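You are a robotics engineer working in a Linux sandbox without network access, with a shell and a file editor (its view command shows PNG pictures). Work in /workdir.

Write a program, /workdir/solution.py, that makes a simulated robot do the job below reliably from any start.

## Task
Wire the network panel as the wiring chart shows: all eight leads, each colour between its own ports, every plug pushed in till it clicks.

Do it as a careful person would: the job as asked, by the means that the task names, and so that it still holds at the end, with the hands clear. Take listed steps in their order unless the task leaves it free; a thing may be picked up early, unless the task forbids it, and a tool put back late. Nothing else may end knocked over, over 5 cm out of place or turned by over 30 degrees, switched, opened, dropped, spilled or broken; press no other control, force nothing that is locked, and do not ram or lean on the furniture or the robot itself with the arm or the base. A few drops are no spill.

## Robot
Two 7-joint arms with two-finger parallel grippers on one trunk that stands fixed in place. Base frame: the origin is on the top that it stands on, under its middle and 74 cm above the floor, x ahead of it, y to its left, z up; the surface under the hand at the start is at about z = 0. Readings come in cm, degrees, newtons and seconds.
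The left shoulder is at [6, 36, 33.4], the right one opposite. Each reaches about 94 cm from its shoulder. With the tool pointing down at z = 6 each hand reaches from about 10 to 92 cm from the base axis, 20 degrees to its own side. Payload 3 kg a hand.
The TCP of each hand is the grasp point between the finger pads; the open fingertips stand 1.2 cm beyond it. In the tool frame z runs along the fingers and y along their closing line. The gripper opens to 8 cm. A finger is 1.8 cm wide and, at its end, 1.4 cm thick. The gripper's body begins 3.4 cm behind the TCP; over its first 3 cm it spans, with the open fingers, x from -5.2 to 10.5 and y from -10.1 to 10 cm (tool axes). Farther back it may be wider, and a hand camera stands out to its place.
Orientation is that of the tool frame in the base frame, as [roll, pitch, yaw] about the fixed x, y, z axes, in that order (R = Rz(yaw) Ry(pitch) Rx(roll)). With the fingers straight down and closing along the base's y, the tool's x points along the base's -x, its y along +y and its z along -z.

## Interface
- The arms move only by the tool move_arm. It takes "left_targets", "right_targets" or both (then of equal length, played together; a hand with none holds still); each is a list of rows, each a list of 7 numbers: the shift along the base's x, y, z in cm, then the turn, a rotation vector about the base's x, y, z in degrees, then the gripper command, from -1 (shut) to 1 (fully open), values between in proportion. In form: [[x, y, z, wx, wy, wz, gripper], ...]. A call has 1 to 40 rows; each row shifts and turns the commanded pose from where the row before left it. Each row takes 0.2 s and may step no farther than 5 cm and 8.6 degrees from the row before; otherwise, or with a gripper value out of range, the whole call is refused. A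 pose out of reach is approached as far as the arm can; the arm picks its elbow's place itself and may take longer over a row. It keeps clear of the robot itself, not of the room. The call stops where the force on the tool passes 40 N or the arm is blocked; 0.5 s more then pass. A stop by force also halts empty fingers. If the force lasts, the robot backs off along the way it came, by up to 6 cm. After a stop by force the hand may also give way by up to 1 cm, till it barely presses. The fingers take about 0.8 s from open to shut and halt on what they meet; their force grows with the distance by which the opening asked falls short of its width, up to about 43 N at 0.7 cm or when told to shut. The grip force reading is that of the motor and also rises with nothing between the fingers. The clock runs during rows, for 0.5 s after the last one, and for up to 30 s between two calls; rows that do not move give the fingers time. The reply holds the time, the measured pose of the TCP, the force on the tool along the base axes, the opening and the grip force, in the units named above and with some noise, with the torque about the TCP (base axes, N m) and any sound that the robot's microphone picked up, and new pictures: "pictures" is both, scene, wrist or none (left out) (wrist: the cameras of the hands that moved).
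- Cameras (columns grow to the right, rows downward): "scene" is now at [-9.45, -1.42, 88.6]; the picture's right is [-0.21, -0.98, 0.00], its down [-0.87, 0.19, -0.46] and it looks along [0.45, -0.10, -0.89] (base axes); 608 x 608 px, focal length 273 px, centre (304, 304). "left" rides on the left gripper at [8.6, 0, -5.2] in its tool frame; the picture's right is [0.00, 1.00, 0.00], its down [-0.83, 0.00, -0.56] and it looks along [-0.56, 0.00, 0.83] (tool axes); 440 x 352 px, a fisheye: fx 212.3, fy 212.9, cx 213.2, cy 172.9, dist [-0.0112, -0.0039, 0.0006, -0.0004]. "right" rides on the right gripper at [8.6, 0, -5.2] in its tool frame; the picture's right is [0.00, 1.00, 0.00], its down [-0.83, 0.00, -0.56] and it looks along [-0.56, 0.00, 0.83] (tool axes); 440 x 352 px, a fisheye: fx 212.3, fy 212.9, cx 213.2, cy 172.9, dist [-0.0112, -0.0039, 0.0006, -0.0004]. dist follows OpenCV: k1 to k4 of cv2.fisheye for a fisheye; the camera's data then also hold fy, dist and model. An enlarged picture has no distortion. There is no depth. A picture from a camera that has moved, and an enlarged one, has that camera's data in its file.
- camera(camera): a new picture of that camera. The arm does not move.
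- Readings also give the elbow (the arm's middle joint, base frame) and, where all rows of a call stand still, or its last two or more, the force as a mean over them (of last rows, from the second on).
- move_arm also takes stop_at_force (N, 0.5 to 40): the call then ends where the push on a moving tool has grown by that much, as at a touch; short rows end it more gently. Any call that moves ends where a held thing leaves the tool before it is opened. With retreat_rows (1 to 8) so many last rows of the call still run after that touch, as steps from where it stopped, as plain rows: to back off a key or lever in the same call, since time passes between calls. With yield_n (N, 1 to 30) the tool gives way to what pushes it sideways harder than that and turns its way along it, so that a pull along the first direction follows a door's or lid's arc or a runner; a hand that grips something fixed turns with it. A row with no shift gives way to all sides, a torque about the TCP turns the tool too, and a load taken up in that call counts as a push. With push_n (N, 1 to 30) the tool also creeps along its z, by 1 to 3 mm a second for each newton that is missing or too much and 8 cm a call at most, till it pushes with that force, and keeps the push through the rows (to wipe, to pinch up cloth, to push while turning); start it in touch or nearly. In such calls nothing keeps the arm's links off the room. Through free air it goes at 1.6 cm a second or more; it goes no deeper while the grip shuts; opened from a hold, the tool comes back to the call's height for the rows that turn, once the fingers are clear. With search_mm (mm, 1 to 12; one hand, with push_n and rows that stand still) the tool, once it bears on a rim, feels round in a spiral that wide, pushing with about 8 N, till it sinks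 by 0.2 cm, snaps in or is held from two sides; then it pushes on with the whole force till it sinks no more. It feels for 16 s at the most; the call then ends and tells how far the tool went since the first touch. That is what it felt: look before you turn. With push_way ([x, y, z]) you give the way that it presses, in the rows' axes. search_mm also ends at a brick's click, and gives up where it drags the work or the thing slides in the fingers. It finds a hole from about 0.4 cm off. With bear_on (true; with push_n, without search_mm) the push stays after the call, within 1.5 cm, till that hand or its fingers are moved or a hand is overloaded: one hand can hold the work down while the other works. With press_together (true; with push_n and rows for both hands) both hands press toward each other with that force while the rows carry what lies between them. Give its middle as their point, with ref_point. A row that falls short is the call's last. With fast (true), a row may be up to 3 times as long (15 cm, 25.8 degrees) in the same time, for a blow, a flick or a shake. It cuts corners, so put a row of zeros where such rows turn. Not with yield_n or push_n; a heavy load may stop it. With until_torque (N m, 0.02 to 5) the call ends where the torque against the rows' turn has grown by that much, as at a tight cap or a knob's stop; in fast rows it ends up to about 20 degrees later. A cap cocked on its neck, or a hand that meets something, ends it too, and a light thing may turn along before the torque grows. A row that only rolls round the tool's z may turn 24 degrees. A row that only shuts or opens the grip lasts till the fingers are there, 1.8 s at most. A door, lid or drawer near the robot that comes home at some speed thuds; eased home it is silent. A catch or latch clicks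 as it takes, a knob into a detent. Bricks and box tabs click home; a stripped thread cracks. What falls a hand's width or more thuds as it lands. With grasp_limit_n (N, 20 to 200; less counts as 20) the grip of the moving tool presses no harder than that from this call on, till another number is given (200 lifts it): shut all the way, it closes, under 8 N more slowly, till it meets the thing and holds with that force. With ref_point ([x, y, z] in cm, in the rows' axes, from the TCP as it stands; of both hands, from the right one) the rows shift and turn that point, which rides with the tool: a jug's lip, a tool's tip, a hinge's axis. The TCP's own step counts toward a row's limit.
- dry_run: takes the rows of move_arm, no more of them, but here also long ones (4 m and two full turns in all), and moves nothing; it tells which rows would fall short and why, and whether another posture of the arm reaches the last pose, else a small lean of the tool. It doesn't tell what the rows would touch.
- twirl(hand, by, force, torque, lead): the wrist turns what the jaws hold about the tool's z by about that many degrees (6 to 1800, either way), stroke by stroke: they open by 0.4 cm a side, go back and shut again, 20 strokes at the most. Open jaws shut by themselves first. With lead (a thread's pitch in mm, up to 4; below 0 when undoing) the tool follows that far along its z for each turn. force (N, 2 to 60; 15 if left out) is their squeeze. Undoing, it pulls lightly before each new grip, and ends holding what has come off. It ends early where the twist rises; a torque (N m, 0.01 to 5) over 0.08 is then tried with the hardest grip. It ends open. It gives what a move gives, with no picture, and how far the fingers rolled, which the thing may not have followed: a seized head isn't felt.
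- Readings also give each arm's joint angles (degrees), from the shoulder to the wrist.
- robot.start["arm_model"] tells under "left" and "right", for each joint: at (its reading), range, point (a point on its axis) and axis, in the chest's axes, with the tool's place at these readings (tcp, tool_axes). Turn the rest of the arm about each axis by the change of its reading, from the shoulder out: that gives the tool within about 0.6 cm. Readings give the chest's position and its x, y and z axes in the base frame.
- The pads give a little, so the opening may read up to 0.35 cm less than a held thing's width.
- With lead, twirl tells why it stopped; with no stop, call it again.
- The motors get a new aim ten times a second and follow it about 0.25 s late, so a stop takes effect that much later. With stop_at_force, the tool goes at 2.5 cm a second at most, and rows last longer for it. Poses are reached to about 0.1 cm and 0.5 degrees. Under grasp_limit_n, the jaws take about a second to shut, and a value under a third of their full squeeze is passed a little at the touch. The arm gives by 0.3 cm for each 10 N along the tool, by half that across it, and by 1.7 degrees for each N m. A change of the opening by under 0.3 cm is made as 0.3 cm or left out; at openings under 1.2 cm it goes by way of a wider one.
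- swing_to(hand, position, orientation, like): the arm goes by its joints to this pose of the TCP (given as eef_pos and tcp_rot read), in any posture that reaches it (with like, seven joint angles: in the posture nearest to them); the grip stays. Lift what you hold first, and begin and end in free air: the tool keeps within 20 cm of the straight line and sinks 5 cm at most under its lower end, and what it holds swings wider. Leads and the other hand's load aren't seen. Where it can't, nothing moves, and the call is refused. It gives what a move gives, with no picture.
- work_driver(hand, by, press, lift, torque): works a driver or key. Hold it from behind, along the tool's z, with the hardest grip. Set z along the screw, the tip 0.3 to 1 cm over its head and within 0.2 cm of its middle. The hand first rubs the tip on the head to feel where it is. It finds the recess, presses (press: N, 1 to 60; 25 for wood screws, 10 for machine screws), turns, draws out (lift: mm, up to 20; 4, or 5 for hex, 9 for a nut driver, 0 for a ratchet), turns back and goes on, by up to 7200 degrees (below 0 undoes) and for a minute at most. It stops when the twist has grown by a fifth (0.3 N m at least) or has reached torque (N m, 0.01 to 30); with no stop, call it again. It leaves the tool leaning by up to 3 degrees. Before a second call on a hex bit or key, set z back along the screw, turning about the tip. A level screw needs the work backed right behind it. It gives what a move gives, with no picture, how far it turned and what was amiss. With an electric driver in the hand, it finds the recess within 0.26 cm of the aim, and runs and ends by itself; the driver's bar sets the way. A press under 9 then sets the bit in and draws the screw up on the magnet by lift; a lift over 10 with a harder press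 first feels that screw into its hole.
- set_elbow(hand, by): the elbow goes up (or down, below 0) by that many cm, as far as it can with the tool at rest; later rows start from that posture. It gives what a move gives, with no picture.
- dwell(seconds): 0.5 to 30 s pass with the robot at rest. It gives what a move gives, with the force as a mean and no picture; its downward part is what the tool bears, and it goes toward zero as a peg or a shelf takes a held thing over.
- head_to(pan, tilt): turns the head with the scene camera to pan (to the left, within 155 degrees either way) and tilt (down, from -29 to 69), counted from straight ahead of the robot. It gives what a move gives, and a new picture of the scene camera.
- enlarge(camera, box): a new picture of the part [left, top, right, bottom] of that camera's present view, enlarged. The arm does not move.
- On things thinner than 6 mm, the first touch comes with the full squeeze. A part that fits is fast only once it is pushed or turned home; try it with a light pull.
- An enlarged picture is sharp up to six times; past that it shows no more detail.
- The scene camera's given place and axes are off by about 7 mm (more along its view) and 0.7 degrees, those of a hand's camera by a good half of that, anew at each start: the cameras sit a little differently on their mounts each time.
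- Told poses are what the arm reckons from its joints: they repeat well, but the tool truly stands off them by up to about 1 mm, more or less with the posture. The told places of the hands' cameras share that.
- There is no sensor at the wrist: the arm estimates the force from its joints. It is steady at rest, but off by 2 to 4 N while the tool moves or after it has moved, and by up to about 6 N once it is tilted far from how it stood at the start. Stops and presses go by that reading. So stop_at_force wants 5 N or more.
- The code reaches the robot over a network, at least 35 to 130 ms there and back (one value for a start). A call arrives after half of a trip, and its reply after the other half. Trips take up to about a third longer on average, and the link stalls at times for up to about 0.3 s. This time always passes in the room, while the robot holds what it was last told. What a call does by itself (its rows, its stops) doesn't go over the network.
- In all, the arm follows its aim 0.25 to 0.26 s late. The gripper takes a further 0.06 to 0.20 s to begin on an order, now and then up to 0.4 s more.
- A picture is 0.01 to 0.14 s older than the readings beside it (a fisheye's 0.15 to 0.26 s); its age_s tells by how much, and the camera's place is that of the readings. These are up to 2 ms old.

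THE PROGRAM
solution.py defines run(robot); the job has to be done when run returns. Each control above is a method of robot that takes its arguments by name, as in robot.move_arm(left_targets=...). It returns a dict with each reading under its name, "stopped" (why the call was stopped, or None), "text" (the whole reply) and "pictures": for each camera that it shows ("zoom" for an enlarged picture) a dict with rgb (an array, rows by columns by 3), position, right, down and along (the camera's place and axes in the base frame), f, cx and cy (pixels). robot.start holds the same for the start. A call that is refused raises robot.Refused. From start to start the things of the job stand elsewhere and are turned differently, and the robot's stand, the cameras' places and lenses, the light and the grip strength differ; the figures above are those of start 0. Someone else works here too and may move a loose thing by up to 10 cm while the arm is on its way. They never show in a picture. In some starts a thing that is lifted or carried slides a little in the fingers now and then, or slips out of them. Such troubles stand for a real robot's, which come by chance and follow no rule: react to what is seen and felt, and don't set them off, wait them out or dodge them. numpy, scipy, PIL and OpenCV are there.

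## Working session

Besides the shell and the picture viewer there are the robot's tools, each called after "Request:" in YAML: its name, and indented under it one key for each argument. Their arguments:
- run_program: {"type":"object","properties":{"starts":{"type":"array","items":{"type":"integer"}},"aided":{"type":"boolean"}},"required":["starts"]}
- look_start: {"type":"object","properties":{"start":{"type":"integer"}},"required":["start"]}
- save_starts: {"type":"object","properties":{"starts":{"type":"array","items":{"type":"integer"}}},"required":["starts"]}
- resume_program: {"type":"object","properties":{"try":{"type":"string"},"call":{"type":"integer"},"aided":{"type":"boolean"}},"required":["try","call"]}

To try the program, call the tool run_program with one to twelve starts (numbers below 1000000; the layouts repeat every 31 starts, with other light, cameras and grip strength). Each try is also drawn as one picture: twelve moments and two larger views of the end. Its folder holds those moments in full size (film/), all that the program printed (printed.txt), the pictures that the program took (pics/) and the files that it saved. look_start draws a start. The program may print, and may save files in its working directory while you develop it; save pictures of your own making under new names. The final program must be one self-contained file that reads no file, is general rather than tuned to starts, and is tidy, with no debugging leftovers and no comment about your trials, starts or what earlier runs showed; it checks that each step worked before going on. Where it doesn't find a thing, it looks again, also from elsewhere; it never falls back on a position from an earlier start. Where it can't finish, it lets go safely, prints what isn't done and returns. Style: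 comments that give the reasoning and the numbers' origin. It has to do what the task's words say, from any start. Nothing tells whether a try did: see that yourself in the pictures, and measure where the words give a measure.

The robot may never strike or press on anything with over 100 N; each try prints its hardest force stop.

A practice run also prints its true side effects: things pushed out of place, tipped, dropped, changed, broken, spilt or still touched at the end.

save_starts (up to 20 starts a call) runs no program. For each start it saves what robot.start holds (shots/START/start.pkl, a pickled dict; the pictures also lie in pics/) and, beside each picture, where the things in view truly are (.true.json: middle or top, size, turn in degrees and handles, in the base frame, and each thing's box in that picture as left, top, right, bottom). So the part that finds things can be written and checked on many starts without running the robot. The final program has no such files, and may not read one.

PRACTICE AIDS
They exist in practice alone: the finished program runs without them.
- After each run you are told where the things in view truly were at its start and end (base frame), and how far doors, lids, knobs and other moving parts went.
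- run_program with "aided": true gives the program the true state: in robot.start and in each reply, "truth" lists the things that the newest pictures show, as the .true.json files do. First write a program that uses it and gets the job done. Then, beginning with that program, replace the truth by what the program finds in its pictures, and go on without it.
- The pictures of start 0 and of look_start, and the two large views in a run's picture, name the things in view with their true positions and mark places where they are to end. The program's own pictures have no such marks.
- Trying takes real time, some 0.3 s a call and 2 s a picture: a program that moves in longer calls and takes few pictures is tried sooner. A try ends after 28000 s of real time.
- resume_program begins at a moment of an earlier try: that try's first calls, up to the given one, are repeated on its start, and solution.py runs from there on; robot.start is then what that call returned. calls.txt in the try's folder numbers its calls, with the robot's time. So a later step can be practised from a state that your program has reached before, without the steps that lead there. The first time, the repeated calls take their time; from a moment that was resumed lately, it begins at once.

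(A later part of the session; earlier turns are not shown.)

Request:
run_program:
  starts: [75,76,80,79]

```text
start 75: the program ran to its end; ended at 937 s after 586 calls; force stops 1, the hardest at 40 N; side effects: none; picture: runs/024_start75/film.png
truly, at the start (base frame, cm): yellow network lead middle [33.2, 10.6, 0.2]; yellow network plug middle [20.8, 11.0, 0.7], turned -92.0 degrees; yellow network plug middle [45.6, 10.2, 0.7], turned -92.0 degrees; white usb lead middle [33.0, 16.1, 0.2]; white usb plug middle [20.8, 16.1, 0.5], turned -90.0 degrees; white usb plug middle [45.2, 16.1, 0.5], turned -90.0 degrees; black power lead middle [32.9, 25.5, 0.2]; black power plug middle [21.8, 30.7, 0.6], turned -115.0 degrees; black power plug middle [43.9, 20.1, 0.6], turned -116.0 degrees; black power lead middle [42.3, 18.2, 0.2]; black power plug middle [30.9, 23.0, 0.6], turned -106.0 degrees; black power plug middle [53.9, 14.6, 0.6], turned -112.0 degrees; blue network lead middle [34.5, -37.7, 0.2]; blue network plug middle [22.2, -38.3, 0.7], turned -87.0 degrees; blue network plug middle [46.9, -37.1, 0.7], turned -87.0 degrees; green network lead middle [36.7, -44.8, 0.3]
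truly, at the end (base frame, cm): yellow network lead middle [33.2, 10.6, 0.2]; yellow network plug middle [20.8, 11.0, 0.7], turned -92.0 degrees; yellow network plug middle [45.6, 10.2, 0.7], turned -92.0 degrees; white usb lead middle [17.1, -2.0, 10.0]; white usb plug middle [20.2, -6.5, 4.7], turned 94.0 degrees; white usb plug middle [19.5, 1.6, 4.7], turned -84.0 degrees; black power lead middle [33.1, 25.8, 0.2]; black power plug middle [21.8, 30.7, 0.6], turned -115.0 degrees; black power plug middle [44.9, 22.5, 0.6], turned -100.0 degrees; black power lead middle [42.2, 18.2, 0.2]; black power plug middle [30.8, 23.0, 0.6], turned -106.0 degrees; black power plug middle [53.9, 14.6, 0.6], turned -111.0 degrees; blue network lead middle [34.5, -37.7, 0.2]; blue network plug middle [22.2, -38.3, 0.7], turned -87.0 degrees; blue network plug middle [46.9, -37.1, 0.7], turned -87.0 degrees; green network lead middle [52.1, 27.4, 0.9]
[-3. 32.] hd-22 [(0.89, 0.66, 0.89, 0.05)] [0.65, 0.66, 0.24, 0.3, 0.48, 0.22]
[740s c466]  twist 0 > -100 cost 4.1
[754s c474]  hang right [ 1.4  0.1 16.6] ax[13. 29.] hd-54 [(0.88, 0.65, 0.82, 0.04)] [0.41, 0.44, 0.65, 0.56, 0.28, 0.42]
[754s c475]  plan c1.1 hd-144 roll0 gap9 rise1 UNFIT lan across -57
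[766s c480]   shut 1.25
green lead: the plug could only be gripped askew
[772s c484]  holds {'left': ('lan', True), 'right': ('lan across', False)}
[788s c495]  hang right [-1.3  2.3 16.8] ax[-3. 35.] hd-17 [(0.88, 0.7, 0.88, 0.04)] [0.69, 0.7, 0.22, 0.32, 0.46, 0.21]
[788s c496]  twist 0 > -100 cost 4.1
[802s c504]  hang right [ 2.1  0.4 16.9] ax[11. 32.] hd-42 [(0.88, 0.73, 0.87, 0.02)] [0.34, 0.73, 0.71, 0.25, 0.38, 0.4]
[802s c505]  plan c4.2 hd-132 roll-0 gap10  UNFIT lan across -57
[809s c509]   shut 1.25
green lead: the plug could only be gripped askew
[814s c513]  holds {'left': ('lan', True), 'right': ('lan across', False)}
[830s c524]  hang right [-1.2  2.1 16.8] ax[-2. 34.] hd-16 [(0.88, 0.66, 0.88, 0.03)] [0.66, 0.65, 0.22, 0.38, 0.52, 0.19]
[830s c525]  twist 0 > -100 cost 4.1
[844s c533]  hang right [ 2.   0.4 16.9] ax[11. 32.] hd-41 [(0.88, 0.72, 0.85, 0.04)] [0.33, 0.72, 0.68, 0.28, 0.4, 0.38]
[844s c534]  plan c4.2 hd-131 roll0 gap10  UNFIT lan across -57
[852s c538]   shut 1.25
green lead: the plug could only be gripped askew
[857s c542]  holds {'left': ('lan', True), 'right': ('lan across', False)}
[873s c553]  hang right [-1.1  1.6 16.8] ax[-3. 33.] hd-16 [(0.89, 0.72, 0.88, 0.05)] [0.72, 0.71, 0.2, 0.4, 0.51, 0.19]
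[873s c554]  twist 0 > -100 cost 4.1
[887s c562]  hang right [ 2.2  0.4 16.9] ax[11. 32.] hd-40 [(0.88, 0.71, 0.83, 0.07)] [0.32, 0.71, 0.67, 0.3, 0.35, 0.39]
[887s c563]  plan c4.2 hd-130 roll-0 gap10 rise1 UNFIT lan across -57
[898s c568]   shut 1.25
green lead: the plug could only be gripped askew
[903s c572]  holds {'left': ('lan', True), 'right': ('lan across', False)}
[918s c577] swing right [-112   79  115  135  -64   99  -62] [ -12  -20   -9  141   -4   58 -109]
[929s c582]  laid out
[937s c584] swing left [ 46 -41 -60 138 -37  70 -82] [ -12  -20  -10  141   -4   58 -108]
[937s c586]  panel [-0.03 -0.01] 0.0 chart [21.7 -2.2]
not plugged in: MODEM LAN, MODEM POWER, SUPPLY A, SUPPLY B, SUPPLY C, SUPPLY D, DOORBELL POWER, DOORBELL LAN, ROUTER WAN, ROUTER POWER, ROUTER LAN 1, ROUTER LAN 2, LOCK HUB POWER, LOCK HUB LAN
[937s c586] wall 2395 {'move_arm': 1802, 'enlarge': 295, 'swing_to': 65, 'dry_run': 38, 'dwell': 159}

start 76: the program ran to its end; ended at 940 s after 623 calls; force stops 0; side effects: none; picture: runs/024_start76/film.png
truly, at the start (base frame, cm): yellow network lead middle [30.3, 7.9, 0.2]; yellow network plug middle [18.0, 9.6, 0.7], turned -96.0 degrees; yellow network plug middle [42.7, 7.0, 0.7], turned -96.0 degrees; white usb lead middle [43.0, 10.4, 0.2]; white usb plug middle [30.8, 10.3, 0.5], turned -90.0 degrees; white usb plug middle [55.1, 10.5, 0.5], turned -90.0 degrees; black power lead middle [42.8, 15.1, 0.2]; black power plug middle [30.6, 15.2, 0.6], turned -90.0 degrees; black power plug middle [55.0, 15.0, 0.6], turned -90.0 degrees; black power lead middle [25.7, 19.7, 0.2]; black power plug middle [13.7, 17.2, 0.6], turned -78.0 degrees; black power plug middle [37.6, 22.2, 0.6], turned -78.0 degrees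; blue network lead middle [36.8, -40.8, 0.2]; blue network plug middle [24.4, -40.4, 0.7], turned -92.0 degrees; blue network plug middle [49.2, -41.2, 0.7], turned -92.0 degrees; green network lead middle [34.3, -47.9, 0.2]
truly, at the end (base frame, cm): yellow network lead middle [28.9, -7.1, 8.9]; yellow network plug middle [24.3, -13.4, 4.5], turned 86.0 degrees; yellow network plug middle [36.3, -1.1, 4.5], turned -94.0 degrees; white usb lead middle [22.6, -5.1, 10.7]; white usb plug middle [25.0, -2.0, 4.7], turned 87.0 degrees; white usb plug middle [24.5, -10.0, 4.7], turned -94.0 degrees; black power lead middle [49.7, -59.2, 1.9]; black power plug middle [59.0, -62.4, 0.7], turned 110.0 degrees; black power plug middle [45.6, -49.7, 1.1], turned 25.0 degrees; black power lead middle [28.6, -14.8, 10.1]; black power plug middle [24.1, -16.8, 4.7], turned 95.0 degrees; black power plug middle [35.3, -15.7, 4.7], turned -130.0 degrees; blue network lead middle [27.6, -27.3, 9.0]; blue network plug middle [23.8, -20.2, 4.5], turned 87.0 degrees; blue network plug middle [34.2, -34.0, 4.5], turned -93.0 degrees; green network lead middle [20.2, -26.3, 8.6]
0 degrees)
[790s c523] short carry_to_port left [ 23.8 -29.8  10.4] [ 1.3  3.3 13. ] [ 10. -11.  93.] [ 91  18 -18 116  24  29 -35] [ -38  -22   12  157    5   88 -110]
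[790s c523] short carry_to_port right [ 25.6 -44.6  16.3] [ 0.1 -0.   7. ] [-0.  0. -0.] [ 91  18 -18 116  24  29 -35] [ -38  -22   12  157    5   88 -110]
black lead: a hand fell short of its aim
[792s c527]  holds {'right': ('power', True), 'left': ('power', True)}
[793s c528]   text: left hand out of reach, approached as far as the arm can: row 1 (row 1: the arm would meet the other arm; short by 3.5 cm and 0.0 degrees)
[793s c528] short carry_to_port left [ 23.8 -29.8  10.4] [ 1.3  3.3 13. ] [ 10. -11.  93.] [ 91  18 -18 116  24  29 -35] [ -38  -22   12  157    6   88 -110]
[793s c528] short carry_to_port right [ 25.6 -44.6  16.3] [-0.  -0.   7.1] [ 0. -0. -0.] [ 91  18 -18 116  24  29 -35] [ -38  -22   12  157    6   88 -110]
black lead: a hand fell short of its aim
[794s c532]  holds {'right': ('power', True), 'left': ('power', True)}
[795s c533]   text: left hand out of reach, approached as far as the arm can: row 1 (row 1: the arm would meet the other arm; short by 0.4 cm and 0.0 degrees)
[795s c533] short hand_over left [45.4 20.7 12.3] [-20.3 -47.2  11.4] [20. -0. -0.] [ 91  18 -18 116  23  29 -35] [ -38  -23   11  156    5   89 -110]
[795s c533] short hand_over right [45.4 11.5 29.1] [-19.9 -56.1  -5.2] [ 26.  38. -13.] [ 91  18 -18 116  23  29 -35] [ -38  -23   11  156    5   89 -110]
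[816s c541]  laid out
[829s c550]  gripped right power lean 0 skew 0 [ 54.9 -65.5   1.6] moved [0.2 0.1] 1.02 [(0.94, 0.0)]
[864s c574]  hang left none [(0.54, 0.49, 0.79, 0.03), (0.54, 0.27, 0.75, 0.03), (0.56, 0.32, 0.72, 0.02)] [0.32]
black lead: no plug was seen hanging still
[869s c578]  holds {'right': ('power', False)}
[880s c586]  hang left [-3.  -2.9  7.6] ax[ -3. -16.] hd-7 [(0.5, 0.6, 0.72, 0.03)] [0.6]
[880s c587]  plan c0.3 hd89 roll4 gap12  
[886s c591]   shut 1.08
[888s c593]   grip left [ 0.51  0.15 -1.99] 0.77
[905s c604]  hang right [-1.2  0.2 16.7] ax[-12.  23.] hd-19 [(0.54, 0.81, 0.84, 0.03)] [0.81]
[905s c605]  plan c0.1 hd-90 roll0 gap12  
[911s c609]   shut 1.12
[914s c611]   grip right [ 0.47  0.01 -1.79] 0.77
[936s c620]  laid out
[940s c623]  panel [-0.    0.02] -0.0 chart [24.  1.]
not plugged in: MODEM POWER, SUPPLY A, SUPPLY C, SUPPLY D, DOORBELL POWER, LOCK HUB POWER
[940s c623] wall 2476 {'move_arm': 1883, 'enlarge': 311, 'swing_to': 55, 'dry_run': 48, 'dwell': 136}

start 80: the program ran to its end; ended at 609 s after 388 calls; force stops 0; side effects: none; picture: runs/024_start80/film.png
truly, at the start (base frame, cm): yellow network lead middle [36.5, 22.4, 0.2]; yellow network plug middle [24.1, 21.8, 0.7], turned -88.0 degrees; yellow network plug middle [48.9, 22.9, 0.7], turned -88.0 degrees; white usb lead middle [36.4, 27.3, 0.2]; white usb plug middle [24.2, 26.7, 0.5], turned -87.0 degrees; white usb plug middle [48.5, 27.8, 0.5], turned -87.0 degrees; black power lead middle [30.1, 35.4, 0.2]; black power plug middle [41.8, 32.0, 0.6], turned -106.0 degrees; black power lead middle [45.0, 38.8, 0.2]; black power plug middle [32.8, 38.2, 0.6], turned -87.0 degrees; black power plug middle [57.2, 39.3, 0.6],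 turned -87.0 degrees; blue network lead middle [44.1, -25.8, 0.2]; blue network plug middle [31.8, -24.9, 0.7], turned -94.0 degrees; blue network plug middle [56.5, -26.6, 0.7], turned -94.0 degrees; green network lead middle [34.7, -31.0, 0.2]; green network plug middle [22.4, -29.3, 0.7], turned -98.0 degrees
truly, at the end (base frame, cm): yellow network lead middle [30.0, 8.3, 9.0]; yellow network plug middle [26.0, 1.5, 4.5], turned 91.0 degrees; yellow network plug middle [37.0, 14.7, 4.5], turned -89.0 degrees; white usb lead middle [24.0, 9.7, 10.8]; white usb plug middle [26.0, 4.9, 4.7], turned 90.0 degrees; white usb plug middle [25.9, 12.9, 4.7], turned -89.0 degrees; black power lead middle [29.9, -8.5, 9.4]; black power plug middle [26.3, -14.8, 4.7], turned 88.0 degrees; black power plug middle [37.2, -3.5, 4.7], turned -123.0 degrees; black power lead middle [30.5, 0.6, 9.9]; black power plug middle [26.0, -1.9, 4.7], turned 97.0 degrees; black power plug middle [37.2, 0.1, 4.7], turned -125.0 degrees; blue network lead middle [30.4, -12.1, 9.0]; blue network plug middle [26.1, -5.3, 4.5], turned 92.0 degrees; blue network plug middle [37.5, -18.2, 4.5], turned -89.0 degrees; green network lead middle [24.1, -14.2, 10.7]
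2.03] 0.85
[408s c261]   port [-0.21  0.02]
[411s c263]    press 20  off [0.08 0.01] depth 1.3 [-0.3 -1.4 -0.6] SNAP
[418s c267]  panel [-0.01  0.03] 0.0 chart [31.   3.6]
[418s c267] == SUPPLY B left power 0
[418s c267] == ROUTER POWER right power 0
[428s c275]  gripped left power lean 0 skew 0 [57.4 39.3  1.7] moved [ 0.2 -0. ] 1.02 [(0.88, 0.0)]
[447s c285]  hang right [-0.1 -0.3 16.2] ax[-5.  1.] hd-12 [(0.61, 0.7, 0.76, 0.03)] [0.7]
[447s c286]  plan c0.4 hd-90 roll-16 gap13  
[453s c290]   shut 1.12
[455s c292]   grip right [ 0.15  0.06 -2.03] 0.81
[473s c303]  hang left [-0.4  0.9  6.7] ax[-3. -8.] hd-15 [(0.56, 0.72, 0.84, 0.01)] [0.72]
[473s c304]  plan c0.3 hd107 roll12 gap10  
[479s c308]   shut 1.09
[482s c310]   grip left [ 0.31 -0.05 -1.81] 0.78
[487s c312]   grip right [-0.11  0.04 -1.97] 0.74
[487s c313]   port [-0.1   0.01]
[491s c315]    press 20  off [0.21 0.03] depth 0.88 [0.2 0.2 0. ] SNAP
[502s c319]   grip left [ 0.07  0.09 -1.9 ] 0.8
[502s c320]   port [ 0.03 -0.  ]
[505s c322]    press 20  off [ 0.04 -0.  ] depth 0.95 [-0.  -0.4 -0. ] SNAP
[514s c325] swing left [ 38 -34 -55 140 -31  64 -87] [ -12  -20  -10  141   -4   58 -109]
[514s c327]  panel [0.02 0.02] 0.0 chart [31.   3.6]
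[514s c327] == SUPPLY C left power 0
[514s c327] == LOCK HUB POWER right power 0
[524s c335]  gripped left power lean 0 skew 0 [42.1 32.1  1.6] moved [0.1 0.1] 1.02 [(0.85, 0.0)]
[524s c336] no reach <genexpr> {'left': [34.0, 34.0, 42.0]}
[542s c346]  hang right [-0.1 -0.8 16.3] ax[-3.  1.] hd8 [(0.62, 0.62, 0.76, 0.1)] [0.62]
[542s c347]  plan c0.4 hd-90 roll-16 gap13  
[548s c351]   shut 1.09
[550s c353]   grip right [ 0.43  0.06 -2.04] 0.79
[567s c364]  hang left [-0.3  0.9  6.7] ax[-4. -8.] hd3 [(0.53, 0.73, 0.84, 0.09)] [0.73]
[567s c365]  plan c0.4 hd107 roll12 gap10  
[573s c369]   shut 1.09
[576s c371]   grip left [ 0.27 -0.09 -1.93] 0.78
[582s c373]   grip right [ 0.33  0.04 -2.07] 0.73
[582s c374]   port [-0.13  0.01]
[586s c376]    press 20  off [-0.05  0.02] depth 0.95 [0.5 0.5 0.3] SNAP
[596s c380]   grip left [ 0.09  0.07 -2.03] 0.8
[596s c381]   port [-0.01 -0.02]
[600s c383]    press 20  off [-0.11 -0.01] depth 0.93 [-0.2 -0.4  0.1] SNAP
[609s c386] swing left [ 39 -35 -56 140 -32  65 -86] [ -12  -20  -10  141   -4   58 -109]
[609s c388]  panel [0.01 0.01] 0.0 chart [31.   3.5]
not plugged in: MODEM POWER, SUPPLY A, SUPPLY D, DOORBELL POWER
[609s c388] wall 1610 {'move_arm': 1295, 'enlarge': 202, 'dry_run': 21, 'dwell': 63, 'swing_to': 13}

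start 79: the program ran to its end; ended at 646 s after 400 calls; force stops 0; side effects: none; picture: runs/024_start79/film.png
truly, at the start (base frame, cm): yellow network lead middle [36.7, 11.6, 0.2]; yellow network plug middle [24.3, 11.6, 0.7], turned -90.0 degrees; yellow network plug middle [49.1, 11.8, 0.7], turned -87.0 degrees; white usb lead middle [41.0, 16.6, 0.2]; white usb plug middle [28.7, 16.6, 0.5], turned -88.0 degrees; white usb plug middle [53.2, 16.3, 0.5], turned -91.0 degrees; black power lead middle [26.6, 21.9, 0.2]; black power plug middle [14.5, 23.3, 0.6], turned -96.0 degrees; black power plug middle [38.7, 20.5, 0.6], turned -96.0 degrees; black power lead middle [41.8, 27.4, 0.2]; black power plug middle [31.0, 33.2, 0.6], turned -118.0 degrees; black power plug middle [52.5, 21.6, 0.6], turned -118.0 degrees; blue network lead middle [45.3, -36.4, 0.2]; blue network plug middle [32.9, -35.2, 0.7], turned -96.0 degrees; blue network plug middle [57.6, -37.6, 0.7], turned -96.0 degrees; green network lead middle [35.9, -39.8, 0.2]
truly, at the end (base frame, cm): yellow network lead middle [28.2, -2.1, 9.0]; yellow network plug middle [24.4, -9.0, 4.5], turned 91.0 degrees; yellow network plug middle [35.1, 4.4, 4.6], turned -88.0 degrees; white usb lead middle [22.0, -0.8, 10.7]; white usb plug middle [24.3, -5.6, 4.8], turned 92.0 degrees; white usb plug middle [24.0, 2.4, 4.7], turned -88.0 degrees; black power lead middle [26.6, 21.9, 0.2]; black power plug middle [14.5, 23.3, 0.6], turned -96.0 degrees; black power plug middle [38.7, 20.5, 0.6], turned -96.0 degrees; black power lead middle [28.9, -9.7, 9.9]; black power plug middle [35.6, -10.3, 4.7], turned 58.0 degrees; black power plug middle [24.5, -12.4, 4.8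], turned -54.0 degrees; blue network lead middle [29.0, -22.4, 9.0]; blue network plug middle [36.2, -28.5, 4.6], turned 92.0 degrees; blue network plug middle [24.6, -15.8, 4.5], turned -87.0 degrees; green network lead middle [22.7, -24.8, 10.4]
 -0.2] SNAP
[441s c269] swing right [-130   47  117  138  -43   73  -78] [ -12  -20  -10  141   -4   58 -109]
[441s c271]  panel [0.02 0.01] 0.0 chart [27.8 -1.1]
[441s c271] == SUPPLY B left power 0
[441s c271] == ROUTER POWER right power 0
black lead: it does not lie where it seemed to
[451s c280]  holds {}
[460s c288]  gripped left power lean -25 skew 0 [31.  33.2  1.5] moved [-0.1 -0. ] 1.06 [(0.83, 0.0)]
[479s c298]  hang right [ 0.8 -0.2 17.1] ax[1. 2.] hd11 [(0.62, 0.74, 0.7, 0.07)] [0.74]
[479s c299]  plan c0.6 hd-125 roll-16 gap11  
[486s c303]   shut 1.12
[488s c305]   grip right [ 0.25 -0.05 -2.1 ] 0.74
[505s c316]  hang left [-1.  -0.3  6.9] ax[-11. -15.] hd-8 [(0.48, 0.65, 0.8, 0.08)] [0.65]
[505s c317]  plan c0.1 hd88 roll8 gap11  
[512s c321]   shut 1.12
[514s c323]   grip left [ 0.23  0.05 -1.91] 0.72
[520s c325]   grip right [ 0.07 -0.03 -2.05] 0.78
[520s c326]   port [-0.15  0.  ]
[524s c328]    press 20  off [ 0.15 -0.02] depth 0.78 [-0.   0.1  0.2] SNAP
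[534s c332]   grip left [ 0.23 -0.09 -1.91] 0.77
[534s c333]   port [-0.12 -0.03]
[538s c335]    press 20  off [ 0.09 -0.  ] depth 0.88 [-0.2  0.1 -0.1] SNAP
[547s c338] swing left [ 40 -35 -57 140 -32  65 -87] [ -12  -20  -10  141   -4   58 -108]
[547s c340]  panel [-0.02 -0.02] 0.0 chart [27.7 -1.2]
[547s c340] == SUPPLY C left power 0
[547s c340] == LOCK HUB POWER right power 0
[557s c348]  gripped right power lean 0 skew 0 [ 49.7 -47.7   1.5] moved [ 0.2 -0. ] 1.02 [(0.87, 0.0)]
[576s c358]  hang left [ 0.2 -0.1  6.2] ax[-1. -3.] hd2 [(0.57, 0.78, 0.83, 0.01)] [0.78]
[576s c359]  plan c0.5 hd126 roll12 gap12  
[583s c363]   shut 1.12
[586s c365]   grip left [-0.11  0.07 -1.95] 0.73
[603s c376]  hang right [-0.8 -0.6 16.8] ax[-9.  5.] hd17 [(0.6, 0.72, 0.77, 0.03)] [0.72]
[603s c377]  plan c0.2 hd-89 roll-8 gap10  
[609s c381]   shut 1.09
[611s c383]   grip right [ 0.17 -0.04 -2.04] 0.73
[617s c385]   grip right [ 0.39 -0.03 -2.08] 0.74
[617s c386]   port [-0.13  0.04]
[621s c388]    press 20  off [ 0.12 -0.03] depth 0.72 [ 0.   0.2 -0.2] 
[624s c389]    press 28  off [ 0.15 -0.01] depth 0.92 [ 0.2 -0.3 -0.3] SNAP
[635s c393]   grip left [-0.05 -0.06 -1.96] 0.8
[635s c394]   port [-0.06 -0.  ]
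[639s c396]    press 20  off [ 0.05 -0.03] depth 0.88 [ 0.1 -0.2  0.3] SNAP
[646s c400]  panel [-0.   -0.02] 0.0 chart [27.8 -1.2]
not plugged in: MODEM POWER, SUPPLY A, SUPPLY D, DOORBELL POWER
[646s c400] wall 1697 {'move_arm': 1338, 'enlarge': 215, 'dry_run': 20, 'swing_to': 37, 'dwell': 62}
```

```bash
cd /workdir && ls && ls src && wc -l src/* && python tmp/lg.py 024_start76 0 2000 | cut -c1-220 | head -250
```

```text
mk
pics
runs
shots
solution.py
src
start0
tmp
a_base.py
b_panel.py
c_plug.py
d_table.py
e_job.py
x0.py
x1.py
x2.py
x3.py
x4.py
x5.py
x6.py
x9.py
   269 src/a_base.py
   144 src/b_panel.py
   238 src/c_plug.py
    79 src/d_table.py
   767 src/e_job.py
    36 src/x0.py
    58 src/x1.py
    85 src/x2.py
    22 src/x3.py
    22 src/x4.py
     2 src/x5.py
     8 src/x6.py
   128 src/x9.py
  1858 total
chart [24. 0.9 -3.3] -3.5 -0.5 | 
46s == THERMOSTAT USB L usb 0 | == ROUTER USB R usb 0 | short grip_lying L [30.5 10.3 1.5] | c36 gripped L usb lean 0 skew 0 [30.5 10.3 1.6] 1.52 [(0.97, 0.33), (0.39, 0.37)] | c47 hang R [0.3 -0.2 16.2] ax[-1. 3.] hd-93
145s == ROUTER LAN 2 L lan 0 | == LOCK HUB LAN R lan 0 | 
145s == LOCK HUB LAN L lan 0 | == ROUTER LAN 2 R lan 0 | c98 gripped R lan lean 0 skew 0 [46.1 -46.2 1.5] 1.4 [(0.95, 0.0)] | no reach <genexpr> {'R': [38.0, -47.0, 42.0]} | c109 hang L [-0.1 -0.2 6.2] ax[-1. -3.] hd-85 
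394s == MODEM LAN L lan 0 | == ROUTER WAN R lan 0 | c269 gripped L lan lean 0 skew 0 [42.2 7.1 1.6] 1.4 [(0.98, 0.0)] | c279 hang R [0.4 -0.3 16.4] ax[-0. 2.] hd-86 [(0.82, 0.6, 0.87, 0.02)] | plan c0.5 hd-86 roll12 gap1
495s == ROUTER LAN 1 L lan 0 | == DOORBELL LAN R lan 0 | c344 gripped R None lean 0 skew 0 [41.7 -41.4 1.3] 0.22 [(1.0, 0.0), (0.99, 0.0)] | laid out | c359 gripped R lan across lean 0 skew 0 [55.3 -57.2 1.6] 1.21 [(0.98
622s == SUPPLY B L power 0 | == ROUTER POWER R power 0 | c420 gripped L power lean 0 skew 0 [37.6 22.3 1.5] 1.05 [(0.88, 0.0)] | no reach <genexpr> {'L': [30.0, 21.0, 42.0]} | c431 hang R [0.4 -0.4 16.3] ax[-1. 1.] hd5 [
716s == SUPPLY C L power 0 | == LOCK HUB POWER R power 0 | 
716s == LOCK HUB POWER L power 0 | == SUPPLY C R power 0 | c481 gripped L power lean 0 skew 0 [55. 15.1 1.6] 1.05 [(0.82, 0.0)] | c492 hang R [0.6 -0.6 16.2] ax[-0. 1.] hd1 [(0.65, 0.72, 0.83, 0.04)] | plan c0.5 hd-90 ro
```

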